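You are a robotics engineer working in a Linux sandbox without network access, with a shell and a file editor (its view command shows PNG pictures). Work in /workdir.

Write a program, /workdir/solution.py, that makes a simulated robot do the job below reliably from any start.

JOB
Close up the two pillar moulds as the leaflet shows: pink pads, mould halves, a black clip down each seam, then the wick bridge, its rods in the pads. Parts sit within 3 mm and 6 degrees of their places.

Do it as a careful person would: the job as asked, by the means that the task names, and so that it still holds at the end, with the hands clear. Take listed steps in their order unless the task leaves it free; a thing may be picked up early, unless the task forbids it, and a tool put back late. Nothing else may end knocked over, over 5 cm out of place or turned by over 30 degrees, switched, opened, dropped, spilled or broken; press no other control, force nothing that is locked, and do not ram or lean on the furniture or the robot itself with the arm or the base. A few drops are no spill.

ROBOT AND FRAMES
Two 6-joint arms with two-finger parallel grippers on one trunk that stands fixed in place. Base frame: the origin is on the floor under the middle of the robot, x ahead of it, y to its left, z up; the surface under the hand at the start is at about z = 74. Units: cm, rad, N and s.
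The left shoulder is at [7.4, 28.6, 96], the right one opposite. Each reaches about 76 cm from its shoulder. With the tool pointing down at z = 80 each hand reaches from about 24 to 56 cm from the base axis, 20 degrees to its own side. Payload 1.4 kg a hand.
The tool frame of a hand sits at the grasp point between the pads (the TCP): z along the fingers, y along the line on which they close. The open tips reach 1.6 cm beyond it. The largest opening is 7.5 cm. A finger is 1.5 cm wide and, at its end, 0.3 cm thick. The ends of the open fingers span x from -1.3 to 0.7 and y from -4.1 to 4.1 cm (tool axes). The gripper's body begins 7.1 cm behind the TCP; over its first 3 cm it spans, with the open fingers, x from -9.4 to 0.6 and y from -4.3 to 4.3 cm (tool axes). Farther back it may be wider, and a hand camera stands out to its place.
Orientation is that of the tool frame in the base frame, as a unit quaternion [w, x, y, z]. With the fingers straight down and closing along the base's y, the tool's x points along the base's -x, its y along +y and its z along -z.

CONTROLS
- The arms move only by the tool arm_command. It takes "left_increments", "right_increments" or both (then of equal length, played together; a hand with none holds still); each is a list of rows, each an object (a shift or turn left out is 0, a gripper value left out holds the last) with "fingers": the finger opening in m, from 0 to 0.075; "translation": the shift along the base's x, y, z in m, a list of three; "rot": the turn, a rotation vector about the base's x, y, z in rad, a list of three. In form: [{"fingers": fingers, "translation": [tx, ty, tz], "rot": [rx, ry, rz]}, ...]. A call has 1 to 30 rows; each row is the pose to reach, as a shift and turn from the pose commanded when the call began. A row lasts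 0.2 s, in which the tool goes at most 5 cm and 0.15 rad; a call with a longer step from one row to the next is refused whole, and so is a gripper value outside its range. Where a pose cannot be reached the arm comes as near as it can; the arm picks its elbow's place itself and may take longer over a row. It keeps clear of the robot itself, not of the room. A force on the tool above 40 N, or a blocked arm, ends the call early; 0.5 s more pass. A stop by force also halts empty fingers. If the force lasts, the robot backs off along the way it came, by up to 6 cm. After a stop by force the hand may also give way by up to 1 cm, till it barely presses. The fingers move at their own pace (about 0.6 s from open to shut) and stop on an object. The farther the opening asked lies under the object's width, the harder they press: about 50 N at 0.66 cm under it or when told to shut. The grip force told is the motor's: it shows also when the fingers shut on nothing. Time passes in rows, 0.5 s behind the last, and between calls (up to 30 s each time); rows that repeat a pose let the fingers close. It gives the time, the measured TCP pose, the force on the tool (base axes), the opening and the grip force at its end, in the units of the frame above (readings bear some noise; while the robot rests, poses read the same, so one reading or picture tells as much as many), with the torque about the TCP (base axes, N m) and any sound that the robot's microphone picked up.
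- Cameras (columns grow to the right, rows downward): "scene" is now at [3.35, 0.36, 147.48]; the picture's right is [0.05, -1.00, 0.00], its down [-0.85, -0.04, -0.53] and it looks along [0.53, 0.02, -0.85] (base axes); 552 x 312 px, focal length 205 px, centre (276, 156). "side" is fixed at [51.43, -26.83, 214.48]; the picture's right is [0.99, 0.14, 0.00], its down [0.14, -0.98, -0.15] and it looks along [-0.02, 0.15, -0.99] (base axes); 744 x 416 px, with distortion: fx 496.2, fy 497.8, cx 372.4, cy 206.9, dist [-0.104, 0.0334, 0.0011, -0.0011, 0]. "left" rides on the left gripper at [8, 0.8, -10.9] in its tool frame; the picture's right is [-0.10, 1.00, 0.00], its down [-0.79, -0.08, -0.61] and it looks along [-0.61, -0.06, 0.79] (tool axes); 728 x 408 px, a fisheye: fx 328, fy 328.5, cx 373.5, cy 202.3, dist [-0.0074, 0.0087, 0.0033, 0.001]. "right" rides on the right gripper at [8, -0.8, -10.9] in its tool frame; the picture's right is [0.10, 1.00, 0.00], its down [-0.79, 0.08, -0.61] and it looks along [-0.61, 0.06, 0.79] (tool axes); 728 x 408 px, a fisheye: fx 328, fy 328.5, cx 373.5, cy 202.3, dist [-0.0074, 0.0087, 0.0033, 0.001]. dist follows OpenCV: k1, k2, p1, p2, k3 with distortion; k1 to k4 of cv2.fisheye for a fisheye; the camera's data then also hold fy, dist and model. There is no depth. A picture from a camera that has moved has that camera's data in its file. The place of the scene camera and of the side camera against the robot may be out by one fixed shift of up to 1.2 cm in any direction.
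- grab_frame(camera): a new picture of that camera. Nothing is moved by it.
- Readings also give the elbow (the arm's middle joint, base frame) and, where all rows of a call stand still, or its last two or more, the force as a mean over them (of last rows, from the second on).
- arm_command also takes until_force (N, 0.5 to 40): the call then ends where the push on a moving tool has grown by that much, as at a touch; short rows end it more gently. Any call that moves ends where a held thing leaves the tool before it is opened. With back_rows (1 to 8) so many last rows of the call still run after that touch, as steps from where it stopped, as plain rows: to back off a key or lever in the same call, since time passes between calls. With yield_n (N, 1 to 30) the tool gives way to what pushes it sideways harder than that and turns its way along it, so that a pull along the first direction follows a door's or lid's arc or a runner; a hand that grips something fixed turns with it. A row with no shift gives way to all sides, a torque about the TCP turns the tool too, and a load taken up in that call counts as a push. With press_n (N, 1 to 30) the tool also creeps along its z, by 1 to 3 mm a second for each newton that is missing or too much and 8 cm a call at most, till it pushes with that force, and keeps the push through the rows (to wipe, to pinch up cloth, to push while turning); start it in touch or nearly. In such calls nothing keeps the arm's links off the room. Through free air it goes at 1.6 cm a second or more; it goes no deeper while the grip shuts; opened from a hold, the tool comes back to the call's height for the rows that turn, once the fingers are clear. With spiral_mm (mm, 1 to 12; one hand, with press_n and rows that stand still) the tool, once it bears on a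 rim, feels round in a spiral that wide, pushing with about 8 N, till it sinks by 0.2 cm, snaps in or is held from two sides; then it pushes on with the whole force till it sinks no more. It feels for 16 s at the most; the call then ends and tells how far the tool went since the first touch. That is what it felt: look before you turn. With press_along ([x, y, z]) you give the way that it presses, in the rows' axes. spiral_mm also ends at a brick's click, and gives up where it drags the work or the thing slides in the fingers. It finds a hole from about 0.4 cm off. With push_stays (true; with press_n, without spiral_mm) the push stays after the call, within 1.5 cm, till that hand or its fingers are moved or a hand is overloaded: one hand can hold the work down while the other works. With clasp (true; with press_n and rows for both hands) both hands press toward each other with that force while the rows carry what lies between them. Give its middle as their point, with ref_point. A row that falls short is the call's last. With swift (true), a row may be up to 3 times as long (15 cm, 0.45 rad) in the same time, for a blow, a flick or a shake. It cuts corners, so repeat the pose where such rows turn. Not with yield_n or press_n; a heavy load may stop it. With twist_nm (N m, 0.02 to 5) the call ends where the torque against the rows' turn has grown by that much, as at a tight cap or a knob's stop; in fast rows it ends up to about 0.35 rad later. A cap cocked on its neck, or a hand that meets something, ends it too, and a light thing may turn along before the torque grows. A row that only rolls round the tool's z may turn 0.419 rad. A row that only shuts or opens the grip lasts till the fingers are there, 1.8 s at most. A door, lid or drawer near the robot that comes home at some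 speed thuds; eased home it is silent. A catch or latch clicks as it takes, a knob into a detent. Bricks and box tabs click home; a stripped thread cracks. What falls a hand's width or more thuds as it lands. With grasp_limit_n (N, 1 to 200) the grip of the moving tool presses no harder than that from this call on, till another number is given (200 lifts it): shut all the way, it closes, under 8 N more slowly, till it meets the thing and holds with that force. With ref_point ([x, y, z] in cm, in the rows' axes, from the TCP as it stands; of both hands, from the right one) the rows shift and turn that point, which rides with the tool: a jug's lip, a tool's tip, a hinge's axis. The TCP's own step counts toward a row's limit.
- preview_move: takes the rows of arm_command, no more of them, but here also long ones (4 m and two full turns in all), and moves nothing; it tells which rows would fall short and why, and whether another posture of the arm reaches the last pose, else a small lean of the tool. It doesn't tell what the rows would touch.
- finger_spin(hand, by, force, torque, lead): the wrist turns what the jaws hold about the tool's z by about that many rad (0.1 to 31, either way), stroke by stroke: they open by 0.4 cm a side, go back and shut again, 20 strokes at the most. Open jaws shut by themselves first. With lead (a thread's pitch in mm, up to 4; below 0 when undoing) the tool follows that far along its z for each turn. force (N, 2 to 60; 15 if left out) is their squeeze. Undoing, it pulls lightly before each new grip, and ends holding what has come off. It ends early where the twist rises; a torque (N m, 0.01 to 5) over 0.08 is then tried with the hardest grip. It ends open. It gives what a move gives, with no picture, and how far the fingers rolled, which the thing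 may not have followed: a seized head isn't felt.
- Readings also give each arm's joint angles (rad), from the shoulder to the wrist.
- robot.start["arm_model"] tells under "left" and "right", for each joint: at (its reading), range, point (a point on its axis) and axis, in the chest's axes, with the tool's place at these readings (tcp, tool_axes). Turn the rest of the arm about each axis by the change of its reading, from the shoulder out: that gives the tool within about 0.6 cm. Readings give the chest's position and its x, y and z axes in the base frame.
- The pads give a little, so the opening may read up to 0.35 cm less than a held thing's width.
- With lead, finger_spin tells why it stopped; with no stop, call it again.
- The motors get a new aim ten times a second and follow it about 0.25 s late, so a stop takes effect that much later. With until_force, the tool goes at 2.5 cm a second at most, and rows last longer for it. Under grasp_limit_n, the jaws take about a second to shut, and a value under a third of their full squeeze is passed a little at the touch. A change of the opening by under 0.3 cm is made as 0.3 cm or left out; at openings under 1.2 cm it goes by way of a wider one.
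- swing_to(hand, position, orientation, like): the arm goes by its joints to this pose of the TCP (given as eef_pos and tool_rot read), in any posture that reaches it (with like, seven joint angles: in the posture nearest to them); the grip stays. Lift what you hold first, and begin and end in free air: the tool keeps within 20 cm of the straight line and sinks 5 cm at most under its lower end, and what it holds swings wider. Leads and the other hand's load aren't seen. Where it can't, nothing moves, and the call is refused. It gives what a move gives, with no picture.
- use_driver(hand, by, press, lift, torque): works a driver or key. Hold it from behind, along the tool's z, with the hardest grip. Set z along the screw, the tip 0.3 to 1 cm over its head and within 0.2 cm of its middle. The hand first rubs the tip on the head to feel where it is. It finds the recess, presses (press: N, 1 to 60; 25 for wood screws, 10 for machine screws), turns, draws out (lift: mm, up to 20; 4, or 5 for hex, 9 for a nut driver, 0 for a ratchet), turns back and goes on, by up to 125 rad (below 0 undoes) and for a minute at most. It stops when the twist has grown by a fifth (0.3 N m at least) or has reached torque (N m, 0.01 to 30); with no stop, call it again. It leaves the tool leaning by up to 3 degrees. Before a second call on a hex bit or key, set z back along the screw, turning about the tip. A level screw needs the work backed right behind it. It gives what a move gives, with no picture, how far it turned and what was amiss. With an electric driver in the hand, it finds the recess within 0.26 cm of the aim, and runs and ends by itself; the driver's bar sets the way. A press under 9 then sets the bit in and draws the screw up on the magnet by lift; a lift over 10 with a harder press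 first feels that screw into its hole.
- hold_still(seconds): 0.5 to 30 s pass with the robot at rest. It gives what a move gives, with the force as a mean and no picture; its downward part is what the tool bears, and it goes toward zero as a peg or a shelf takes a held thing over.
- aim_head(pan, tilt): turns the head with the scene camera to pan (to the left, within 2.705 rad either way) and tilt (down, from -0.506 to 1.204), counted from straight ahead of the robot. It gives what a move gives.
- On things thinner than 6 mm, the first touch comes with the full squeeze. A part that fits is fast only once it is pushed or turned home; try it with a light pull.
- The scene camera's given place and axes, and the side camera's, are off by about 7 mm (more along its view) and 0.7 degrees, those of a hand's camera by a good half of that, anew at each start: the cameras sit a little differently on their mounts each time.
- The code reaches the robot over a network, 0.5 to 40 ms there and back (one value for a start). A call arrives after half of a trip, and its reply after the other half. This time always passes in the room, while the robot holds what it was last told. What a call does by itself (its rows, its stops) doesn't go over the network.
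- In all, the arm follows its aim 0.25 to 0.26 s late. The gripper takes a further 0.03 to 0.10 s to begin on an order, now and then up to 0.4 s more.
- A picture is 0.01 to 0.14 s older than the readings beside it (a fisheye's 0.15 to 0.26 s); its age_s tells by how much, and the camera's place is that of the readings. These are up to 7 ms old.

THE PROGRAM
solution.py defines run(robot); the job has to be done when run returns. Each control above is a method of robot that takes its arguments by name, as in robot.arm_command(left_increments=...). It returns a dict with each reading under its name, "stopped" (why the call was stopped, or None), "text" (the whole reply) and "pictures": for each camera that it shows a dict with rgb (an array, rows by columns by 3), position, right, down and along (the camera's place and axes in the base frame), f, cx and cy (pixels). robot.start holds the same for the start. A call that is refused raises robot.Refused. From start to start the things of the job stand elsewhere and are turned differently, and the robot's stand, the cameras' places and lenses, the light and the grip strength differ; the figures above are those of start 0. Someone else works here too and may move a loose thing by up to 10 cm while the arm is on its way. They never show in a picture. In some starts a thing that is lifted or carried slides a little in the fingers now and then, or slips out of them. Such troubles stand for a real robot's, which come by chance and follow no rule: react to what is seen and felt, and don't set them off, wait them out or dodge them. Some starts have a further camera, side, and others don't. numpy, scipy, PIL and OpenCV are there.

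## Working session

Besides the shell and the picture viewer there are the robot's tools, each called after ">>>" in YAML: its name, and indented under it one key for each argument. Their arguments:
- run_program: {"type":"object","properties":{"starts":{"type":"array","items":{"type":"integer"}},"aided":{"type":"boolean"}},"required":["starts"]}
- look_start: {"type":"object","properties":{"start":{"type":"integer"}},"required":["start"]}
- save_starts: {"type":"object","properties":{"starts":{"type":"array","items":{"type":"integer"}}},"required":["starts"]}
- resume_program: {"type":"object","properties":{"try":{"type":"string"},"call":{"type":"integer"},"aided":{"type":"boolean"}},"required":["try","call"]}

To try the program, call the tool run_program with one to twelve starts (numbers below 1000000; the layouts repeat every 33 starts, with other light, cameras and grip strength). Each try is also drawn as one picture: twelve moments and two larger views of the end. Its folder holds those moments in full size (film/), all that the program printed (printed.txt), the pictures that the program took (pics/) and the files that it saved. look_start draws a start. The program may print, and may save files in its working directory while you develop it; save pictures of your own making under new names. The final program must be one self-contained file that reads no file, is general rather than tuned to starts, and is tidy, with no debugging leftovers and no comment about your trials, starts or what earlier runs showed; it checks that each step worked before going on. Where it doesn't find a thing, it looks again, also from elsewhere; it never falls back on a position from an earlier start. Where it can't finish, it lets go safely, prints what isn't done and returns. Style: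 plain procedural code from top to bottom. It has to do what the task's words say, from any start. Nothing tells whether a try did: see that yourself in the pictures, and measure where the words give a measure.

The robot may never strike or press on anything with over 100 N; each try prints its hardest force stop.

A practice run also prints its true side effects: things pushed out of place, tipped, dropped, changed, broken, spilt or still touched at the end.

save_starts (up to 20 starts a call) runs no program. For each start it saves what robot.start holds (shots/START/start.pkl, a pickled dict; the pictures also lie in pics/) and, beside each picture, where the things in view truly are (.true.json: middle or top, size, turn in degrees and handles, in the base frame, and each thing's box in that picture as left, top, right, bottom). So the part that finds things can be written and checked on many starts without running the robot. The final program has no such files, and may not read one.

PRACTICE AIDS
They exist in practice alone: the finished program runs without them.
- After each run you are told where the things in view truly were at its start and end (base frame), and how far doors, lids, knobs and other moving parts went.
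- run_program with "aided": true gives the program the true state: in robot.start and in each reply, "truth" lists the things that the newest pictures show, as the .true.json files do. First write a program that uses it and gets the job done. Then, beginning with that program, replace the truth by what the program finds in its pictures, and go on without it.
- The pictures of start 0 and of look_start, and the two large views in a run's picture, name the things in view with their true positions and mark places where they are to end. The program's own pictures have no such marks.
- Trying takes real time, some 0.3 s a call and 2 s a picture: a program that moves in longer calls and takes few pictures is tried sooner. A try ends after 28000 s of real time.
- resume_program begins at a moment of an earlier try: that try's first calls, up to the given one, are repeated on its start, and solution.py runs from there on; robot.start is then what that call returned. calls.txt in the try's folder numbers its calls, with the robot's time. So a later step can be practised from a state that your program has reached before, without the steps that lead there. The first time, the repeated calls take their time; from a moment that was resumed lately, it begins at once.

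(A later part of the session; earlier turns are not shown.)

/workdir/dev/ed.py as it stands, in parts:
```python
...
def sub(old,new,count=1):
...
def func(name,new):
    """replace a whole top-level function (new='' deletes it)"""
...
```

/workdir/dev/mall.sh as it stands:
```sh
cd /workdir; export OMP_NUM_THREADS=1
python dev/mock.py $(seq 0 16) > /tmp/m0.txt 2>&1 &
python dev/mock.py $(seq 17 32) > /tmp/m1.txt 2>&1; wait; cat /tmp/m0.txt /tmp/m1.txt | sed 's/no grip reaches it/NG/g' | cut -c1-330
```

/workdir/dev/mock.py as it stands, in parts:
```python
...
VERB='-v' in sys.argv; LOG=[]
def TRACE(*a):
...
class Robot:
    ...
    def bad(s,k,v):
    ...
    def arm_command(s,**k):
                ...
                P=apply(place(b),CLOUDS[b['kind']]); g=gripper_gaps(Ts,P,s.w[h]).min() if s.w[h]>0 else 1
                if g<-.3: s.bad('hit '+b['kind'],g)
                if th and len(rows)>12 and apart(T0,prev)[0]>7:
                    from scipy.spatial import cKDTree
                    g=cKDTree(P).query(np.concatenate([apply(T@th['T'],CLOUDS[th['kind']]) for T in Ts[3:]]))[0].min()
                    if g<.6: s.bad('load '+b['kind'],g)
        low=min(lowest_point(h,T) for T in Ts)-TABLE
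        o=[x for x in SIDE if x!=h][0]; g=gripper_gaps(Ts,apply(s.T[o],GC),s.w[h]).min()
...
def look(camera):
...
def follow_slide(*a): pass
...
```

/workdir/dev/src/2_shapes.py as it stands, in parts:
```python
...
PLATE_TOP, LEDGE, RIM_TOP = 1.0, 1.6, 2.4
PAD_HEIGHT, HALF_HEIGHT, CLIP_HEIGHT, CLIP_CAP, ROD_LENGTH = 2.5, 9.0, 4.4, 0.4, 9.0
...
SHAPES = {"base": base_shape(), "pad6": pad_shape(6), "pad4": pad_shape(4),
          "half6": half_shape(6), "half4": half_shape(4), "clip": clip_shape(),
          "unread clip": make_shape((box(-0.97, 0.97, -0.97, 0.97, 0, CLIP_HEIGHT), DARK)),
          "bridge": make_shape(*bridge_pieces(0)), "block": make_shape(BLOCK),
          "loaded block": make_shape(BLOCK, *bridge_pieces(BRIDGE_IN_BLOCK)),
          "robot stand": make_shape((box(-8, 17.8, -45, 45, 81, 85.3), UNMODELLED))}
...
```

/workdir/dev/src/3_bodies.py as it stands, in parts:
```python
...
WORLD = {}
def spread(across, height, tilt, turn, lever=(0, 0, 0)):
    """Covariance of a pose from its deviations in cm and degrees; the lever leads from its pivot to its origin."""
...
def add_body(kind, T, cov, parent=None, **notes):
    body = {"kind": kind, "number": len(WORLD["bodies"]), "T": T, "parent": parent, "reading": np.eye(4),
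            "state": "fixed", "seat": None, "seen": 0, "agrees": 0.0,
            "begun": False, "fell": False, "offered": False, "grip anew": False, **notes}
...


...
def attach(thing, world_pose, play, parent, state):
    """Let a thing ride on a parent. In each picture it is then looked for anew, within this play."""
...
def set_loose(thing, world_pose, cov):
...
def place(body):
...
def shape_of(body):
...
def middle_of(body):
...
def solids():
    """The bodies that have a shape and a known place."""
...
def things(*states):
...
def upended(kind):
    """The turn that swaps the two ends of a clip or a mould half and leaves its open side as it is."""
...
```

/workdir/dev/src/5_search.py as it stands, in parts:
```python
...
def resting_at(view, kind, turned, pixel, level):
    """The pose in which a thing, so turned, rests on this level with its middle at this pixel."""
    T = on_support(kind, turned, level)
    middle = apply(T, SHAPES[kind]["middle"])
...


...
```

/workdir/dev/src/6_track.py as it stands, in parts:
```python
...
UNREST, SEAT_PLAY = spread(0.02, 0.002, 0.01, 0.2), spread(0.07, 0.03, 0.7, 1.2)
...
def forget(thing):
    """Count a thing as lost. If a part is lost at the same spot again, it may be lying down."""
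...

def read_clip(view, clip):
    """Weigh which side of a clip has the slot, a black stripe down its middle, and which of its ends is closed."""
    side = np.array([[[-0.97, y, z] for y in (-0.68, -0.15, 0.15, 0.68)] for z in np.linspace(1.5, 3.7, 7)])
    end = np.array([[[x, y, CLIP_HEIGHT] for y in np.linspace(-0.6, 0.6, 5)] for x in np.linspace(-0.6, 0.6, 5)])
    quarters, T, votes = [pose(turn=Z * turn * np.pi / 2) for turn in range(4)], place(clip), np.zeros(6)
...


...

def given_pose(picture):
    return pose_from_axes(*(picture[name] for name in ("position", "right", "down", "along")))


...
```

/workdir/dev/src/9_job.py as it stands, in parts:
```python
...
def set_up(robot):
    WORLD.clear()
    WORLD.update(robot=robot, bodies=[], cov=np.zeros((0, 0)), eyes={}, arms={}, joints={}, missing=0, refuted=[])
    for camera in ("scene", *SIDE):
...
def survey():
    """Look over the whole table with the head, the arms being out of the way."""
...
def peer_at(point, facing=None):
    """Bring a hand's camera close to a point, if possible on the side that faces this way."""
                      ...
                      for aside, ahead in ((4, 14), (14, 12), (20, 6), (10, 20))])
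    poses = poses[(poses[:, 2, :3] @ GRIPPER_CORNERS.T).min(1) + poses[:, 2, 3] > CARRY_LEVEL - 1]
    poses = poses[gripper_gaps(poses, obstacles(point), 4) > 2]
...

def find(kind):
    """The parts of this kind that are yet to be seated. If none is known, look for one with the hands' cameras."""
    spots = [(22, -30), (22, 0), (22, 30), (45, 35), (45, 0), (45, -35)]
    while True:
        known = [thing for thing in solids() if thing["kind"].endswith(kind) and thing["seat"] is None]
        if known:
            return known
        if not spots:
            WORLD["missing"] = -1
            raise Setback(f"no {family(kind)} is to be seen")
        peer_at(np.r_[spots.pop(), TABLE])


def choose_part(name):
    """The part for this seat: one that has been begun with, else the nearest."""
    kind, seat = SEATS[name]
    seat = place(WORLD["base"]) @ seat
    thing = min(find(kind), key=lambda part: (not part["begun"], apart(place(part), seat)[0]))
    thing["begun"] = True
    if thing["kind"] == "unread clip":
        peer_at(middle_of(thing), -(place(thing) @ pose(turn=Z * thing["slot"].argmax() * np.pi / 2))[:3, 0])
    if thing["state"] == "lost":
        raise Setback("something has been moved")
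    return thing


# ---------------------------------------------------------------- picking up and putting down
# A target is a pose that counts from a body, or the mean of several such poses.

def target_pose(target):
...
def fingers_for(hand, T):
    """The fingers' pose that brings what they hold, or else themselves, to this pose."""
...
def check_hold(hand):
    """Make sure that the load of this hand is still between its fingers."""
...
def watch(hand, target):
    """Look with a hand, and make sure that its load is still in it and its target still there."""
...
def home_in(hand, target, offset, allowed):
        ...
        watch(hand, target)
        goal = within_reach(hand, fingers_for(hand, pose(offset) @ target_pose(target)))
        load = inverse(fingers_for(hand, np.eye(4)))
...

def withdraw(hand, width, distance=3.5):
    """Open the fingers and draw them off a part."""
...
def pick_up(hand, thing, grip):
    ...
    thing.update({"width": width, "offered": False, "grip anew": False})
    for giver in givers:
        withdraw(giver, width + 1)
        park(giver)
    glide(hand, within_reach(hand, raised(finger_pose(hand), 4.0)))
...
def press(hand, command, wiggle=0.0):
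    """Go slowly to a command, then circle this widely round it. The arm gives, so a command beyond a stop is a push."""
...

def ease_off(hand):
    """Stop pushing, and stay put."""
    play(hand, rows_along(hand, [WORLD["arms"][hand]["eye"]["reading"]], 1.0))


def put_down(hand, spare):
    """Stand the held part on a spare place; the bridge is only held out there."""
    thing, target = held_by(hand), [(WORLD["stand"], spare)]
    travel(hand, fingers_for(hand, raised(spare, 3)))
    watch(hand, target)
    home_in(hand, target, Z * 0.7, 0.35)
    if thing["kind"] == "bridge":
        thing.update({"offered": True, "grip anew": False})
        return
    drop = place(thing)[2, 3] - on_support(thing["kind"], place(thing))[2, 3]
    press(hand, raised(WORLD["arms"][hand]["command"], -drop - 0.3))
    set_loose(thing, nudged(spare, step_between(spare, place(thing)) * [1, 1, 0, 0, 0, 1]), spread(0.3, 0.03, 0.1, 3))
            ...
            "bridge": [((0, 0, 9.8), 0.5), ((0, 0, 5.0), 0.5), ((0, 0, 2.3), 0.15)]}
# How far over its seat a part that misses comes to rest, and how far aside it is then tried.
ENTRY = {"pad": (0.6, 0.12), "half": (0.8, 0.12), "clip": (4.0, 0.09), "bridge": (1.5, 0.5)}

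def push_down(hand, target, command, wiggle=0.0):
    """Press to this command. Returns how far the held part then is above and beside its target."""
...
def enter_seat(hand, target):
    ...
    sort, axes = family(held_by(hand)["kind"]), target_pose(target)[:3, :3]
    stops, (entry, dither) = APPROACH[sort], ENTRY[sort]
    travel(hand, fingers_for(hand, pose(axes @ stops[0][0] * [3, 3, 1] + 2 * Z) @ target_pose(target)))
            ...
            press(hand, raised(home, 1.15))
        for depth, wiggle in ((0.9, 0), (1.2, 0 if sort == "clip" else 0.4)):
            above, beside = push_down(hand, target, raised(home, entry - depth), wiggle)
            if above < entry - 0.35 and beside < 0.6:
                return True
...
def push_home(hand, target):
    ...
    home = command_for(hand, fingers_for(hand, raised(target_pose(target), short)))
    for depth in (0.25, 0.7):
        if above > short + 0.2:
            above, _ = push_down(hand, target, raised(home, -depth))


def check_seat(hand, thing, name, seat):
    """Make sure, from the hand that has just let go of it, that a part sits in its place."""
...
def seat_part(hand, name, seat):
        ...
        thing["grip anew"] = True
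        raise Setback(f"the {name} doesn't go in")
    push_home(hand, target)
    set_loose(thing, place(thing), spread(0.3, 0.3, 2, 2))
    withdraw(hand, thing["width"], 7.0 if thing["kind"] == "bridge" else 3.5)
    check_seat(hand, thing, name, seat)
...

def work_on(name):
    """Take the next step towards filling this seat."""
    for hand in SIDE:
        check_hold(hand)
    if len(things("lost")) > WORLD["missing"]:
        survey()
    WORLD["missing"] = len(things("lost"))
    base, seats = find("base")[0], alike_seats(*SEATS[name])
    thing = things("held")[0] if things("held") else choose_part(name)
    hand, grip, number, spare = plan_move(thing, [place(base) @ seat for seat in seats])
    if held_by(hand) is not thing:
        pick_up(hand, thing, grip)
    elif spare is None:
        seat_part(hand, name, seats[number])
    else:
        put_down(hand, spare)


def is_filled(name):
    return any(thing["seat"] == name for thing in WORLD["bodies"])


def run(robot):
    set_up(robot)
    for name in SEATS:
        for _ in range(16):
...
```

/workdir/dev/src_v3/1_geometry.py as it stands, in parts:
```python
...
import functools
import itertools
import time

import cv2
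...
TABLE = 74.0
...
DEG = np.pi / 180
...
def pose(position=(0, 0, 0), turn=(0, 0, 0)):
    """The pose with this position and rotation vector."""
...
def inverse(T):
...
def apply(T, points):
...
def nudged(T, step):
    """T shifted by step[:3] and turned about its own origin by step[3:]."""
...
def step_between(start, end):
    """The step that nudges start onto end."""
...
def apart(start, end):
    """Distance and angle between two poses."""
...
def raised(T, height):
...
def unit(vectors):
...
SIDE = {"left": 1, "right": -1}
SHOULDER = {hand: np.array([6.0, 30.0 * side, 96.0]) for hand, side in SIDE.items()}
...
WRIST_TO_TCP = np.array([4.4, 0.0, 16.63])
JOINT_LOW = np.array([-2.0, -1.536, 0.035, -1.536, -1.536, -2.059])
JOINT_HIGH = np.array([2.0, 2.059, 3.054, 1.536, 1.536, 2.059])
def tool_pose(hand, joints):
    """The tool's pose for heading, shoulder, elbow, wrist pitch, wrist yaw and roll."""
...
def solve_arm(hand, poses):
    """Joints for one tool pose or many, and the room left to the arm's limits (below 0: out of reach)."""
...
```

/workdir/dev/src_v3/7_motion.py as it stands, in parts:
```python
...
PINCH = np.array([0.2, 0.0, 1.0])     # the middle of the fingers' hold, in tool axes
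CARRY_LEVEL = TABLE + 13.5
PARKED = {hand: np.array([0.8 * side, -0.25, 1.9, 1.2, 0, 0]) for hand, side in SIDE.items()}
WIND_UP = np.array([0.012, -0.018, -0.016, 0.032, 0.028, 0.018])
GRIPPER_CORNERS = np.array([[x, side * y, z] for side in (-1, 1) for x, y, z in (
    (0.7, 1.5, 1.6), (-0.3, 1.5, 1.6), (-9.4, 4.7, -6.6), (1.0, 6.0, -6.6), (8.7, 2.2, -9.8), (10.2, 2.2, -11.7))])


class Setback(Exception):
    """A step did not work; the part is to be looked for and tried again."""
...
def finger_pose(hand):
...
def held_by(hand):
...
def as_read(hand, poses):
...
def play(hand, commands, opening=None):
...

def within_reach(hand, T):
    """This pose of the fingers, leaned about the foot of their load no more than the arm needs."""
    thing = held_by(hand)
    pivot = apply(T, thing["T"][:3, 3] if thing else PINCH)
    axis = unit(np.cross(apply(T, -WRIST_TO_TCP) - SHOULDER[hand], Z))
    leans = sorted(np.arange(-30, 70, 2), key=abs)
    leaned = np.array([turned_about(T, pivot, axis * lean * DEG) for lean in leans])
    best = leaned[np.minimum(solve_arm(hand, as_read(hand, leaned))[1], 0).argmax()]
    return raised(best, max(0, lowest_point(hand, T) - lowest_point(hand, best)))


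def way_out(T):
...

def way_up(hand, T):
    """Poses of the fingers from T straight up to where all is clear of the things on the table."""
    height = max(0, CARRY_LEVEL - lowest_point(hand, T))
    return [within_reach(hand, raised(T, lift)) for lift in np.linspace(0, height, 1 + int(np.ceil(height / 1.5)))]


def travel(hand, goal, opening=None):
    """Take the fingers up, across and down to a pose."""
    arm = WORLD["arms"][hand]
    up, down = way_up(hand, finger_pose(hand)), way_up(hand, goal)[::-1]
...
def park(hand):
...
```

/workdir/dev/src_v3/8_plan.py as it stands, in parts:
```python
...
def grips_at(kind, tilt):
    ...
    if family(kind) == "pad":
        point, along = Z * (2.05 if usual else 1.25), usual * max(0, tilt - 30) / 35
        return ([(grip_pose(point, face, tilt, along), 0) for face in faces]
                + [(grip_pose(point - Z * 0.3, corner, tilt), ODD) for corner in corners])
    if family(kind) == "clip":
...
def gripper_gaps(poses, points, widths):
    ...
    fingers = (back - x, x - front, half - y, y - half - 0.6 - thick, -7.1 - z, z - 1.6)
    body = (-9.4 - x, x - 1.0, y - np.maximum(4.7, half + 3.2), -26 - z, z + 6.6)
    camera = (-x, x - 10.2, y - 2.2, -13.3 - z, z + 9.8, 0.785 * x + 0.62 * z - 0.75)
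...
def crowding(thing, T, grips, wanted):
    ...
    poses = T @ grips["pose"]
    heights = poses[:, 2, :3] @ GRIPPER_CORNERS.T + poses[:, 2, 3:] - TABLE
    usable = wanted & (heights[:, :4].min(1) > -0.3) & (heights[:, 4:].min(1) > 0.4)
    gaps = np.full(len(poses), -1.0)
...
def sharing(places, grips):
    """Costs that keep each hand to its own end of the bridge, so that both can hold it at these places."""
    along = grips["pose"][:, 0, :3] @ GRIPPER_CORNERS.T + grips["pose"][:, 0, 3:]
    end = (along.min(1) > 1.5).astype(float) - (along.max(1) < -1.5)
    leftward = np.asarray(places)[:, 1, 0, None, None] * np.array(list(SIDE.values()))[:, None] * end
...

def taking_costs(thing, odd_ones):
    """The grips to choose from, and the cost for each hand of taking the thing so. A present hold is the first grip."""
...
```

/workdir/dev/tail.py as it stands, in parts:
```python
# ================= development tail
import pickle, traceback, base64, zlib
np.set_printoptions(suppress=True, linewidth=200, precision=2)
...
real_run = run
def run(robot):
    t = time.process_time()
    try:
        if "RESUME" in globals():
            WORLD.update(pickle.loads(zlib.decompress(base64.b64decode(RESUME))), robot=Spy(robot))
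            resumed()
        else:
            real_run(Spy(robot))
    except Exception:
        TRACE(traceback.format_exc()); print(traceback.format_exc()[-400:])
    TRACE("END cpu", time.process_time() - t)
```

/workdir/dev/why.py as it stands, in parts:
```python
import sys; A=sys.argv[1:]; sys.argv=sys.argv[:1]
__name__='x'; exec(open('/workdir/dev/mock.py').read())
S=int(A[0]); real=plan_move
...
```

```bash
cd /workdir/dev; export OMP_NUM_THREADS=1; python - <<'E'
from ed import *
# ---- gripper model
sub('''GRIPPER_CORNERS = np.array([[x, side * y, z] for side in (-1, 1) for x, y, z in (
    (0.7, 1.5, 1.6), (-0.3, 1.5, 1.6), (-9.4, 4.7, -6.6), (1.0, 6.0, -6.6), (8.7, 2.2, -9.8), (10.2, 2.2, -11.7))])
''','''# The outermost points of a shut gripper, the four of the fingertips first, each with its share of the opening.
GRIPPER_CORNERS = np.array([[x, side * y, z, side * share] for x, y, z, share in (
    (0.7, 0.2, 1.6, 0.5), (-0.3, 0.2, 1.6, 0.5), (-10.0, 4.7, -5.7, 0.15), (1.0, 4.7, -6.6, 0.2),
    (8.7, 2.2, -9.8, 0), (10.2, 2.2, -11.7, 0)) for side in (-1, 1)])
''')
func('lowest_point','''
def corners_along(axis, poses, openings):
    """One coordinate of the gripper's corners, for each pose of the fingers."""
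    rows = poses[..., axis, :]
    return rows[..., :3] @ GRIPPER_CORNERS[:, :3].T + rows[..., 3:] + (rows[..., 1] * openings)[..., None] * GRIPPER_CORNERS[:, 3]


def lowest_point(hand, T):
    """The height of the lowest point of the gripper and its load, with the fingers at this pose."""
    thing, lowest = held_by(hand), corners_along(2, T, 7.5).min()
    return min(lowest, underside(thing["kind"], T @ thing["T"])) if thing else lowest
''')
func('on_support','''
def underside(kind, T):
    return apply(T, SHAPES[kind]["corners"])[:, 2].min()


def on_support(kind, T, level=TABLE):
    """T moved up or down till the thing rests on this level."""
    return raised(T, level - underside(kind, T))
''')
func('within_reach','''
def within_reach(hand, T):
    """This pose of the fingers, leaned about the foot of their load no more than the arm needs."""
    thing = held_by(hand)
    pivot = apply(T, thing["T"][:3, 3] if thing else PINCH)
    axis = unit(np.cross(apply(T, -WRIST_TO_TCP) - SHOULDER[hand], Z))
    leaned = np.tile(pose(pivot), (len(LEANS), 1, 1))
    leaned[:, :3, :3] = Rotation.from_rotvec(np.outer(LEANS, axis)).as_matrix()
    leaned = leaned @ pose(-pivot) @ T
    return leaned[np.minimum(solve_arm(hand, as_read(hand, leaned))[1], 0).argmax()]
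''')
sub('''WIND_UP = np''','''LEANS = np.array(sorted(np.arange(-30, 70, 0.25), key=abs)) * DEG
WIND_UP = np''')
func('way_out','''
def way_out(thing, T):
    """The direction in which open fingers at this pose leave a part: along a mould's wall, else up in their own plane."""
    if thing["kind"].startswith("half"):
        return place(thing)[:3, 2]
    return unit(Z - T[2, 1] * T[:3, 1] - abs(T[2, 1]) * 3 * T[:3, 2])
''')
func('way_up','''
def way_up(hand, T):
    """Poses of the fingers from T straight up to where all is clear of the things on the table."""
    way, lift = [within_reach(hand, T)], 0
    while lowest_point(hand, way[-1]) < CARRY_LEVEL and lift < 25:
        lift += min(1.5, CARRY_LEVEL + 0.2 - lowest_point(hand, way[-1]))
        way.append(within_reach(hand, raised(T, lift)))
    return way
''')
func('steer','''
def ease_off(hand):
    """Stop pushing, and stay put."""
    play(hand, rows_along(hand, [WORLD["arms"][hand]["eye"]["reading"]], 1.0))


def steer(hand, goal):
    """Come down on a pose close by, every joint arriving from the same side each time, so that its slack repeats."""
    joints = solve_arm(hand, command_for(hand, within_reach(hand, goal)))[0]
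    way = [tool_pose(hand, np.clip(joints + share * WIND_UP, JOINT_LOW, JOINT_HIGH)) for share in (1, 0.6, 0.3, 0.1, 0, 0)]
    play(hand, rows_along(hand, way[:1], 2.0) + way)
    lag = step_between(way[-1], WORLD["arms"][hand]["eye"]["reading"])[:3]
    if lag[2] > 1.5 or np.linalg.norm(lag) > 2.5:
        ease_off(hand)
        raise Setback("the hand meets something")
''')
sub('''def ease_off(hand):
    """Stop pushing, and stay put."""
    play(hand, rows_along(hand, [WORLD["arms"][hand]["eye"]["reading"]], 1.0))


def put_down''','def put_down')
sub('body = (-9.4 - x, x - 1.0, y - np.maximum(4.7, half + 3.2), -26 - z, z + 6.6)','body = (-10.0 - x, x - 1.0, y - np.maximum(4.7, half + 3.2), -26 - z, z + 6.5 + 0.08 * x)')
sub('''    heights = poses[:, 2, :3] @ GRIPPER_CORNERS.T + poses[:, 2, 3:] - TABLE
    usable = wanted & (heights[:, :4].min(1) > -0.3) & (heights[:, 4:].min(1) > 0.4)''','''    heights = corners_along(2, poses, grips["width"] + 2.0) - TABLE
    usable = wanted & (heights[:, :4].min(1) > 0.1) & (heights[:, 4:].min(1) > 0.4)''')
sub('''    along = grips["pose"][:, 0, :3] @ GRIPPER_CORNERS.T + grips["pose"][:, 0, 3:]
''','''    along = corners_along(0, grips["pose"], grips["width"])
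''')
sub('''    poses = poses[(poses[:, 2, :3] @ GRIPPER_CORNERS.T).min(1) + poses[:, 2, 3] > CARRY_LEVEL - 1]''','''    poses = poses[corners_along(2, poses, 7.5).min(1) > CARRY_LEVEL - 1]''')
# ---- grips
sub('''        point, along = Z * (2.05 if usual else 1.25), usual * max(0, tilt - 30) / 35
        return ([(grip_pose(point, face, tilt, along), 0) for face in faces]
                + [(grip_pose(point - Z * 0.3, corner, tilt), ODD) for corner in corners])''','''        over_rim = RIM_TOP - PLATE_TOP + 0.15 + 0.6 * np.cos(tilt * DEG) + 0.47 * abs(np.sin(tilt * DEG))
        point, along = Z * (over_rim if usual else PAD_HEIGHT / 2), usual * max(0, tilt - 30) / 35
        return ([(grip_pose(point, face, tilt, along), 0) for face in faces]
                + [(grip_pose(point, face, tilt, along + 0.4), ODD) for face in faces if along > 0.35]
                + [(grip_pose(Z * (1.75 if usual else PAD_HEIGHT / 2), corner, tilt), 2 * ODD) for corner in corners])''')
func('taking_costs','''
def tried_in_vain(poses):
    """For each pose of the fingers, a cost for each earlier grip much like it that failed."""
    return sum(ODD * (np.linalg.norm(poses[:, :3, 3] - T[:3, 3], axis=1) < 1.5)
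               * (np.linalg.norm(poses[:, :3, :3] - T[:3, :3], axis=(1, 2)) < 0.25) for T in WORLD["failed grips"])


def taking_costs(thing, odd_ones):
    """The grips to choose from, and the cost for each hand of taking the thing so. A present hold is the first grip."""
    grips, T = grip_table(thing["kind"], odd_ones), place(thing)
    if thing["state"] != "held":
        lift = 3.6 if thing["state"] == "stored" else 0.3 if odd_ones else 1.0
        return grips, grips["cost"] + effort(thing, T, grips, lift) + tried_in_vain(T @ grips["pose"])
    hold = {"pose": inverse(thing["rest"]), "tilt": 0, "cost": 0, "width": thing["width"]}
    grips = {name: np.r_[[hold[name]], column] for name, column in grips.items()}
    costs = np.full((2, len(grips["cost"])), np.inf)
    if thing["offered"]:
        costs = grips["cost"] + effort(thing, T, grips, 1.0) + tried_in_vain(T @ grips["pose"]) + sharing([T], grips)[0]
    holder = [held_by(hand) is thing for hand in SIDE]
    costs[holder] = np.where(np.arange(costs.shape[1]) == 0, 0, np.inf)
    return grips, costs
''')
sub('''    WORLD.update(robot=robot, bodies=[], cov=np.zeros((0, 0)), eyes={}, arms={}, joints={}, missing=0, refuted=[])''','''    WORLD.update({"robot": robot, "bodies": [], "cov": np.zeros((0, 0)), "eyes": {}, "arms": {}, "joints": {},
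                  "missing": 0, "refuted": [], "failed grips": []})''')
sub('''"seen": 0, "agrees": 0.0,''','''"seen": 0, "agrees": 0.0, "strikes": 0,''')
# ---- tracking: seated parts that have gone
sub('''def given_pose(picture):''','''def check_still_seated(thing):
    """Forget a seated part when two pictures that should show it well do not."""
    if thing["seen"] > 12 * min(shape_of(thing)["radius"], 6):
        thing["strikes"] = (thing["strikes"] + 1) * (thing["agrees"] < 0.25)
    if thing["strikes"] > 1 and WORLD["base"]["agrees"] > 0.6:
        TRACE("unseated", thing["seat"])
        thing.update(fell=True, strikes=0)
        forget(thing)


def given_pose(picture):''')
sub('''                read_clip(view, clip)
''','''                read_clip(view, clip)
    for thing in things("seated"):
        check_still_seated(thing)
''')
# ---- job
func('find','''
def find(kind):
    """The parts of this kind that are yet to be seated. If none is known, look for one with the hands' cameras."""
    spots = [middle_of(thing)[:2] for thing in things("lost") if thing["kind"].endswith(kind)]
    spots += [(22, -30), (42, -35), (62, -25), (42, 0), (22, 0), (22, 30), (42, 35), (62, 25)]
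    for spot in filter(in_work_area, spots):
        if not unseated(kind):
            peer_at(np.r_[spot, TABLE])
    if not unseated(kind):
        WORLD["missing"] = -1
        raise Setback(f"no {family(kind)} is to be seen")
    return unseated(kind)
''')
sub('''def find(kind):''','''def unseated(kind):
    return [thing for thing in solids() if thing["kind"].endswith(kind) and thing["seat"] is None]


def find(kind):''')
func('choose_part','''
def choose_part(name):
    """The part for this seat: one that has been begun with, else the nearest."""
    kind, seat = SEATS[name]
    seat = place(WORLD["base"]) @ seat
    thing = min(find(kind), key=lambda part: (not part["begun"], part["kind"] != kind, apart(place(part), seat)[0]))
    thing["begun"] = True
    if thing["kind"] == "unread clip":
        peer_at(middle_of(thing), -(place(thing) @ pose(turn=Z * thing["slot"][:4].argmax() * np.pi / 2))[:3, 0])
    if thing["state"] == "lost":
        raise Setback("something has been moved")
    if family(kind) == "half" and abs(thing["T"][2, 2]) < 0.5:
        ends = thing["T"], thing["T"] @ upended(kind)
        thing["T"] = min(ends, key=lambda T: effort(thing, T, grip_table(kind, True), 1.0).min())
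    return thing
''')
func('home_in','''
def home_in(hand, target, offset, allowed, height_weight=0.33):
    """Steer by the hand's camera till the load, or else the fingers, is at this offset from the target."""
    for attempt in range(6):
        steer(hand, fingers_for(hand, pose(offset) @ target_pose(target)))
        watch(hand, target)
        goal = within_reach(hand, fingers_for(hand, pose(offset) @ target_pose(target)))
        load = inverse(fingers_for(hand, np.eye(4)))
        miss = step_between(finger_pose(hand) @ load, goal @ load)
        TRACE("  miss", np.round(offset, 1), (miss[:3] * 10).round(1), (miss[3:] / DEG).round(1))
        worst = max(np.hypot(*miss[:2]), abs(miss[2]) * height_weight, np.linalg.norm(miss[3:]) * 2.5)
        if worst < allowed * (1 + attempt / 4):
            break
    if np.linalg.norm(miss[:3]) > 1.5:
        raise Setback("the arm doesn't get there")
''')
func('withdraw','''
def withdraw(hand, thing, opening, distance=3.5):
    """Open the fingers and draw them off a part. If something keeps them from opening, they must not wedge in it."""
    fingers, opening = WORLD["arms"][hand]["fingers"], min(opening, 7.5)
    ease_off(hand)
    set_fingers(hand, opening)
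    if fingers["opening"] < opening - 0.3:
        TRACE("blocked opening", fingers["opening"], opening)
        set_fingers(hand, max(fingers["opening"] - 0.1, 0))
    T = finger_pose(hand)
    glide(hand, within_reach(hand, pose(way_out(thing, T) * distance) @ T))
''')
func('pick_up','''
def close_on(hand, thing, grip):
    """Steer the fingers round a part and shut them. Returns the part's pose in their frame."""
    fingers, width, target = WORLD["arms"][hand]["fingers"], grip_width(thing["kind"], grip), [(thing, grip)]
    before = way_out(thing, target_pose(target)) * 2.6
    hovers = np.array([pose(before + Z * height) @ target_pose(target) for height in (3, 5, 7, 9)])
    first = np.argmax(np.minimum(gripper_gaps(hovers, obstacles(middle_of(thing), thing), width), 1.5))
    travel(hand, hovers[first], min(width + 2.0, 7.5))
    watch(hand, target)
    if first:
        home_in(hand, target, before + Z * 3, 0.5)
    agreed = thing["agrees"] * (thing["seen"] >= 12)
    home_in(hand, target, before, 0.3)
    if max(agreed, thing["agrees"]) < 0.5 and thing["state"] != "held":
        forget(thing)
        raise Setback("the part is not as it seemed")
    home_in(hand, target, before * 0, 0.15, 0.7)
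    # The closing fingers square the part up between them; only a miss in their own plane stays.
    miss = step_between(np.eye(4), inverse(target_pose(target)) @ finger_pose(hand))
    set_fingers(hand, 0)
    TRACE("closed", fingers["opening"])
    if not 0.4 * width < fingers["opening"] < width + 0.7:
        raise Setback("the fingers missed the part")
    return inverse(grip @ nudged(np.eye(4), miss * [1, 0, 1, 0, 1, 0]))


def pick_up(hand, thing, grip):
    """Grip a part, which the other hand may be holding out, and lift it a little."""
    fingers, width = WORLD["arms"][hand]["fingers"], grip_width(thing["kind"], grip)
    use(hand)
    try:
        in_hand = close_on(hand, thing, grip)
    except Setback:
        WORLD["failed grips"].append(place(thing) @ grip)
        withdraw(hand, thing, max(width, fingers["opening"]) + 1.1)
        raise
    thing.update({"came from": place(thing), "width": width, "offered": False, "grip anew": False})
    attach(thing, finger_pose(hand) @ in_hand, spread(0.08, 0.08, 1.3, 1.3, in_hand[:3, 3] - PINCH), fingers, "held")
    for giver in SIDE:
        if giver != hand and WORLD["arms"][giver].pop("offers", None):
            withdraw(giver, thing, width + 2.1)
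            park(giver)
    glide(hand, within_reach(hand, raised(finger_pose(hand), 4.0)))
    watch(hand, [(WORLD["stand"], np.eye(4))])
''')
sub('''    fingers, width = WORLD["arms"][hand]["fingers"], grip_width(thing["kind"], grip)
    use(hand)
    try:
        in_hand = close_on(hand, thing, grip)
    except Setback:
        WORLD["failed grips"].append(place(thing) @ grip)
        withdraw(hand, thing, max(width, fingers["opening"]) + 1.1)''','''    fingers, width = WORLD["arms"][hand]["fingers"], grip_width(thing["kind"], grip)
    planned, givers = place(thing) @ grip, [other for other in SIDE if held_by(other)]
    use(hand)
    try:
        in_hand = close_on(hand, thing, grip)
    except Setback:
        WORLD["failed grips"].append(planned)
        withdraw(hand, thing, width + 2.0)''')
sub('''    for giver in SIDE:
        if giver != hand and WORLD["arms"][giver].pop("offers", None):
            withdraw(giver, thing, width + 2.1)
            park(giver)''','''    for giver in givers:
        withdraw(giver, thing, width + 2.0)
        park(giver)''')
func('put_down','''
def hold_over(hand, spot):
    """Bring the held part to just above a pose."""
    target = [(WORLD["stand"], spot)]
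    travel(hand, fingers_for(hand, raised(spot, 4)))
    watch(hand, target)
    home_in(hand, target, Z * 0.7, 0.35)


def put_down(hand, spot):
    """Stand the held part at a pose in which it rests, and let go of it."""
    thing = held_by(hand)
    hold_over(hand, spot)
    drop = underside(thing["kind"], place(thing)) - underside(thing["kind"], spot)
    press(hand, raised(WORLD["arms"][hand]["command"], -drop - 0.3))
    set_loose(thing, nudged(spot, step_between(spot, place(thing)) * [1, 1, 0, 0, 0, 1]), spread(0.3, 0.03, 0.1, 3))
    withdraw(hand, thing, thing["width"] + 1.6)
    look(hand)
''')
sub('''# How far over its seat a part that misses comes to rest, and how far aside it is then tried.
ENTRY = {"pad": (0.6, 0.12), "half": (0.8, 0.12), "clip": (4.0, 0.09), "bridge": (1.5, 0.5)}''','''# How far over its seat a part that misses comes to rest, below what it is surely in, and how far aside it is tried.
ENTRY = {"pad": (0.6, 0.3, 0.12), "half": (0.8, 0.45, 0.12), "clip": (4.0, 3.3, 0.09), "bridge": (1.5, 1.1, 0.5)}''')
sub('stops, (entry, dither) =','stops, (entry, inside, dither) =')
sub('(1.2, 0 if sort == "clip" else 0.4)','(1.3, 0 if sort == "clip" else 0.4)')
sub('if above < entry - 0.35 and','if above < inside and')
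sub('''    for depth in (0.25, 0.7):
        if above > short + 0.2:
            above, _ = push_down(hand, target, raised(home, -depth))''','''    for depth in (0.25, 0.35, 0.7):
        if above > short + 0.2:
            above, _ = push_down(hand, target, raised(home, max(above - short - 1.8, -depth)))''')
func('check_seat','''
def settle(thing, name):
    """Count a part as seated if it is close enough to this seat. Tells whether it is."""
    top = pose(shape_of(thing)["middle"] * [1, 1, 2])
    for seat in alike_seats(*SEATS[name]):
        seat = place(WORLD["base"]) @ seat
        distance, angle = apart(seat @ top, place(thing) @ top)
        if distance < (0.22 if thing["kind"] == "bridge" else 0.35) and angle < 6 * DEG:
            attach(thing, seat, SEAT_PLAY, WORLD["base"], "seated")
            thing["seat"] = name
    return thing["seat"] == name


def check_seat(hand, thing, name, seat):
    """Make sure, from the hand that has just let go of it, that a part sits in its place."""
    top = shape_of(thing)["middle"] * [1, 1, 2]
    attach(thing, place(WORLD["base"]) @ seat, spread(0.15, 0.1, 1.5, 2, -top), WORLD["base"], "seated")
    follow_slide(look(hand), thing, (0, -0.4, -0.8, -1.2, -1.6))
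    TRACE("seated", thing["kind"], (step_between(seat @ pose(top), thing["T"] @ pose(top)) * np.repeat([10, 1 / DEG], 3)).round(1), thing["seen"], round(thing["agrees"], 2))
    if thing["seen"] >= 12 and thing["agrees"] < 0.35:
        thing["fell"] = True
        forget(thing)
        raise Setback("it is not in its seat")
    if not settle(thing, name):
        set_loose(thing, place(thing), spread(0.3, 0.3, 2, 2, -top))
        raise Setback("it doesn't sit right")
''')
sub('''f"the {name} doesn't go in"''','''"it doesn't go in"''')
sub('''    withdraw(hand, thing["width"], 7.0 if''','''    withdraw(hand, thing, thing["width"] + 1.1, 7.0 if''')
func('work_on','''
def work_on(name):
    """Take the next step towards filling this seat."""
    TRACE("JOB", name)
    for hand in SIDE:
        check_hold(hand)
    if len(things("lost")) > WORLD["missing"]:
        survey()
    WORLD["missing"] = len(things("lost"))
    base, seats = find("base")[0], alike_seats(*SEATS[name])
    empty_hands(but=family(SEATS[name][0]) if SEATS[name][0] == "clip" else SEATS[name][0])
    thing = things("held")[0] if things("held") else choose_part(name)
    if thing["state"] == "loose" and settle(thing, name):
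        return
    hand, grip, number, spare = plan_move(thing, [place(base) @ seat for seat in seats])
    if held_by(hand) is not thing:
        pick_up(hand, thing, grip)
    elif spare is None:
        seat_part(hand, name, seats[number])
    elif thing["kind"] == "bridge":
        hold_over(hand, spare)
        thing.update({"offered": True, "grip anew": False})
    else:
        put_down(hand, spare)
'''.replace('family(SEATS[name][0]) if SEATS[name][0] == "clip" else SEATS[name][0]','SEATS[name][0]'))
sub('''def work_on(name):''','''def empty_hands(but="nothing"):
    """Put what the hands hold back where it came from, unless it is of this kind."""
    for hand in SIDE:
        if held_by(hand) and not held_by(hand)["kind"].endswith(but):
            put_down(hand, held_by(hand)["came from"])


def work_on(name):''')
func('is_filled','''
def open_seats():
    return [name for name in SEATS if not any(thing["seat"] == name for thing in WORLD["bodies"])]


def attempt(label, step, *arguments):
    """Carry out a step, and report it if it does not work."""
    try:
        step(*arguments)
    except (Setback, WORLD["robot"].Refused) as trouble:
        TRACE("SETBACK", trouble)
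        print(f"{label}: {trouble}")
''')
func('run','''
def run(robot):
    set_up(robot)
    steps_left = dict.fromkeys(SEATS, 16)
    while open_seats() and steps_left[open_seats()[0]]:
        name = open_seats()[0]
        steps_left[name] -= 1
        attempt(name, work_on, name)
    attempt("letting go", empty_hands)
    for hand in SIDE:
        attempt("clearing the hands", park, hand)
    TRACE(look("scene") and "")
    print("Not done: " + ", ".join(open_seats()) if open_seats() else "Both moulds are closed up.")
''')
sub('import itertools\nimport time\n','')
E
sed -i 's/^import pickle, traceback/import time, pickle, traceback/' tail.py
python - <<'E'
s=open('/workdir/dev/mock.py').read()
s=s.replace("    R.L=[]\n","    R.L=[]\n    for b in WORLD['bodies']: b.update(seen=50,agrees=1.)\n")
open('/workdir/dev/mock.py','w').write(s)
E
time sh mall.sh
```

```text
0 p6R16 p4R4 h6L8 h4R8 h6L48> h4R12 cpR4> cpR4 cpR4 cpR12 cpR24> cpR4 beL4 Both mou  436s cpu8
1 p6R56(9)> p6R24 p4R4 h6R64*(6)> h6R24 h4R4 h6R36 h4R28> h4R12 cpR0> cpR20 cpR12 cpR40 cpR0> cpR4 beL-24*(9)> beR24 Both mou {'hit half6@1': -0.8, 'hit bridge@16': -0.4, 'hit bridge@17': -0.47} 554s cpu9
2 p6L4 p4R16 h6L8 h4R-16 h6L20 h4R12> h4R16 cpR4 cpR12 cpR0> cpR4 cpR32 beL4 Both mou  444s cpu7
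3 p6R16 p4R4 h6L8> h6R8 h4R24> h4R4 h6L8> h6R8 h4R44> h4R12 cpR4 cpR4 cpR4 cpR8 beL44 Both mou  516s cpu9
4 p6L4 p4L24 h6L24> h6L8 h4R24> h4L24 h6L16 h4R0> h4L28 cpR44 cpR56(9)> cpL-24 cpR24 cpR52*(13)> cpL48(6) beL28 Both mou  538s cpu7
5 p6R0 p4L0 h6L8 h4R16 h6L12 h4R12 cpR0> cpR4 cpR0> cpR8 cpR-8> cpR4 cpR28 beL4 Both mou  484s cpu10
6 p6L4 p4R40 h6L28 h4R12> h4L4 h6L8 h4R0> h4L16 cpL24 cpR0> cpL12 cpR20 cpR0> cpL32 beL12 Both mou  519s cpu7
7 p6L52(5) p4R52(7)> h6R44> h4R16 h6R24 h4R8 cpR16 cpR8 cpR0> cpR36 cpR20 beL32 Both mou  402s cpu5
8 p6L20 p4R4 h6L24 h4R64(5)> h4L4 h6L48> h6L24 h4R12 cpR36 cpR28 cpR0> cpL36 cpR8 beL8 Both mou  480s cpu4
9 p6L4 p4L0 h6L8 h4L4 h6L8 h4R12 cpR16 cpR0> cpR8 cpR36 cpR-8 beL4 Both mou  405s cpu6
10 p6L-4 p4L20 h6L8 h4R0> h4L24 h6L8 h4R28 cpR0> cpL16 cpR28> cpL24 cpR0> cpL4 cpR0> cpL40 beL12 Both mou  558s cpu8
11 p6L-4 p4R4 h6L8 h4R4 h6L8 h4R12 cpR0> cpR4 cpR4 cpR-28> cpL12 cpR4 beL4 Both mou {'hit robot stand@10': -0.43} 480s cpu6
12 p6L4 p4L4 h6L32 h4L36 h6L28 h4R0> h4L8 cpL28 cpR0> cpL4 cpR4 cpR4> cpL4 beL4 Both mou  498s cpu8
13 p6L4 p4R16 h6L12 h4R0> h4R16 h6L16 h4R32> h4R16 cpR0> cpR4 cpR8 cpR0> cpR4 cpR0> cpR28 beL-8 Both mou  549s cpu9
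14 p6L4 p4R4 h6L16 h4R8 h6L8 h4R16 cpL16 cpR8 cpR4 cpR28 beL4 Both mou  421s cpu4
15 p6L4 p4L0 h6L20 h4R4 h6L8 h4R16 cpR8 cpR24 cpR8 cpR4 beL4 Both mou  379s cpu4
16 p6L4 p4L8 h6L24 h4L4 h6L8 h4R0> h4L12 cpL24> cpL4 cpR8> cpL4 cpR20> cpL4 cpR0> cpL12 beL16 Both mou  541s cpu7
17 p6L8 p4R36 h6L40> h6L8 h4R0> h4R20 h6L12 h4R20 cpR4 cpR16 cpR4 cpR32 beL12 Both mou  437s cpu6
18 p6L4 p4L32 h6R40 h4R20 h6L16 h4R20 cpR0> cpL4 cpR0> cpL20 cpR0> cpL4 cpR20 beL0 Both mou  502s cpu10
19 p6L4 p4R16 h6L20 h4R20 h6L8 h4R20 cpR44 cpR32> cpR40 cpR0> cpL-8 cpR0> cpR20 beL28 Both mou  495s cpu6
20 p6R8 p4R16 h6R20 h4R4 h6L12 h4R8 cpR4 cpR4 cpR12 cpR4 beL12 Both mou  394s cpu4
21 p6L4 p4R4 h6L8 h4R16 h6R52> h4R12 cpR36 cpR-8 cpR8> cpL4 cpR-4 beL8 Both mou  420s cpu7
22 p6L4 p4L4 h6L20 h4R4 h6L8 h4R12 cpR-4 cpR8 cpR4 cpR28 beL4 Both mou  402s cpu4
23 p6L4 p4R4 h6L16 h4R4 h6R20> h6R24 h4R12 cpR32 cpL8 cpR0> cpL4 cpR4 beL4 Both mou  466s cpu7
24 p6L36 p4R16 h6L8 h4R24 h6L32> h6L8 h4R16 cpL32 cpR0> cpL4 cpL32 cpR0> cpL20 beL4 Both mou  490s cpu8
25 p6L16 p4R44 h6L24 h4L56> h4L28 h6L4 h4R24> h4L24 cpL8(7)> cpL24(6) cpR52(9)> cpL40(7) cpR0(7)> cpL20(6) cpR56(6) beL52(7) Both mou {'hit bridge@16': -0.92} 547s cpu6
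26 p6L4 p4R28 h6L8 h4R4 h6L24 h4R12 cpR4> cpR8 cpR4 cpR-16> cpL12 cpR4 beL4 Both mou  465s cpu6
27 p6L20 p4L8 h6L24 h4R12 h6L32 h4R0> h4R12 cpR36 cpR28 cpR0(7)> cpL44 cpR8 beL-12 Both mou  438s cpu5
28 p6L4 p4R4 h6L8 h4R28 h6L8 h4R12 cpL32 cpR4 cpR32 cpR4 beL12 Both mou  416s cpu5
29 p6L4 p4R20 h6R8 h4L-8 h6L8 h4R20 cpR8 cpR16 cpR4 cpR32> cpL8 beL4 Both mou  416s cpu6
30 p6L16 p4L0 h6R20 h4R12 h6L16 h4R12 cpL12 cpR4 cpR-4 cpR0> cpR12 beL8 Both mou  430s cpu5
31 p6L4 p4R32 h6L8 h4R32> h4L28 h6L24 h4R-20> h4L28 cpR16 cpR0> cpR24 cpR0> cpR4 cpR44 beL16 Both mou  512s cpu7
32 p6L20 p4L44> h6L28 h4R32> h4L4 h6L40 h4R0> h4L12 cpR0> cpL32 cpR0> cpL-8 cpR-24 cpR0> cpL4 beL16 Both mou  554s cpu8
real	1m56.800s
user	3m8.111s
sys	0m26.450s
```

```bash
cd /workdir; export OMP_NUM_THREADS=1; python - <<'E'
s=open('/workdir/dev/mock.py').read()
s=s.replace("                if g<-.3: s.bad('hit '+b['kind'],g)\n","""                if g<-.3:
                    s.bad('hit '+b['kind'],g)
                    if VERB:
                        import traceback; G=gripper_gaps(Ts,P,s.w[h]); T=Ts[G.argmin()]; p=P[np.argmin([gripper_gaps(T[None],q[None],s.w[h])[0] for q in P])]
                        print('HIT',b['kind'],[f.name for f in traceback.extract_stack()[4:-2]],G.round(1),'tool',apply(inverse(T),p),'w',s.w[h],'at',p)
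""")
open('/workdir/dev/mock.py','w').write(s)
E
python dev/mock.py -v 1 25 11 | grep -B1 "HIT" | cut -c1-330
```

```text
plan pad6 loose right tilt 56 extra 0.0 cost 9.46 direct inf pick 3.36 seat 2.21 [ 44. -47.]
HIT half6 ['pick_up', 'close_on', 'home_in', 'steer'] [ 1.4  0.5  0.  -0.2 -0.2 -0.5 -0.3 -0.1 -0.1 -0.1] tool [  7.42   1.73 -10.31] w 6.3 at [57.87 -3.92 83.  ]
HIT half6 ['pick_up', 'close_on', 'home_in', 'steer'] [-0.2 -0.6 -0.8 -0.8 -0.5 -0.3 -0.1 -0.1 -0.1] tool [  6.73   1.43 -10.78] w 6.3 at [57.87 -3.92 81.36]
HIT half6 ['pick_up', 'close_on', 'home_in', 'steer'] [-0.3 -0.6 -0.8 -0.8 -0.5 -0.3 -0.1 -0.1 -0.1] tool [  6.64   1.4  -10.91] w 6.3 at [57.87 -3.92 78.91]
--
plan bridge stored left tilt -24 extra 4.3 cost 9.13 direct inf pick 0.0 seat 1.28 [ 35. -41.]
HIT bridge ['pick_up', 'close_on', 'home_in', 'steer'] [ 0.9  0.2 -0.4 -0.3 -0.3 -0.4 -0.1 -0.3 -0.4 -0.4] tool [-0.81  2.26  0.29] w 3.3000000000000043 at [69.56 15.96 82.78]
--
plan bridge held right tilt 24 extra 0.4 cost 2.7 direct 2.7 pick 0.0 seat 1.28 None
HIT bridge ['pick_up', 'withdraw', 'set_fingers'] [-0.5 -0.5 -0.5] tool [-0.61  2.26  0.48] w 3.580000000000003 at [ 38.35 -34.91  82.06]
HIT bridge ['pick_up', 'withdraw', 'glide'] [-0.4 -0.   0.6  1.1  1.1  1.4  1.4] tool [-0.33  2.26  0.89] w 3.580000000000003 at [ 38.2  -35.17  82.06]
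--
plan bridge stored left tilt 52 extra 0.3 cost 6.71 direct 6.71 pick 0.0 seat 5.51 None
HIT bridge ['pick_up', 'close_on', 'home_in', 'steer'] [ 0.9  0.7  0.4  0.4 -0.1 -0.4 -0.6 -0.7 -0.7] tool [  9.36  -0.79 -11.82] w 3.58 at [45.09 51.37 84.9 ]
HIT bridge ['pick_up', 'close_on', 'set_fingers'] [-0.7 -0.7 -0.7] tool [  9.36  -0.79 -11.82] w 1.5800000000000054 at [45.09 51.37 84.9 ]
--
plan bridge held left tilt 0 extra 0.0 cost 2.62 direct 2.62 pick 0.0 seat 2.62 None
HIT bridge ['seat_part', 'withdraw', 'ease_off'] [-0.9 -0.8 -0.7] tool [  9.21  -0.79 -11.94] w 1.5800000000000054 at [56.82 26.37 86.3 ]
HIT bridge ['seat_part', 'withdraw', 'set_fingers'] [-0.7 -0.7 -0.7] tool [  9.36  -0.79 -11.82] w 2.6799999999999997 at [56.82 26.37 86.3 ]
HIT bridge ['seat_part', 'withdraw', 'glide'] [-0.4  0.2  0.5  1.2  2.   2.8  3.5  3.9  4.1  4.1] tool [  9.61  -0.79 -11.62] w 2.6799999999999997 at [56.82 26.37 86.3 ]
--
plan clip loose right tilt -28 extra 0.0 cost 3.22 direct inf pick 0.06 seat 0.96 [ 26. -23.]
HIT robot stand ['pick_up', 'glide'] [ 1.1  0.9  0.5  0.1 -0.3 -0.4 -0.3 -0.3] tool [0.21 1.43 1.04] w 2.0000000000000027 at [ 17.8  -27.58  81.  ]
--
plan clip held right tilt 0 extra 0.0 cost 3.06 direct inf pick 0.0 seat 0.96 [ 26. -14.]
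HIT robot stand ['put_down', 'hold_over', 'travel'] [-0.2 -0.4  2.7  4.5  4.9  4.9  4.8  4.9  4.7  4.8  4.6  4.6  5.   5.1  5.4  5.8  3.6  3.5  3.5  3.5  3.5] tool [0.25 1.43 0.96] w 2.0000000000000027 at [ 17.8  -27.58  85.3 ]
```

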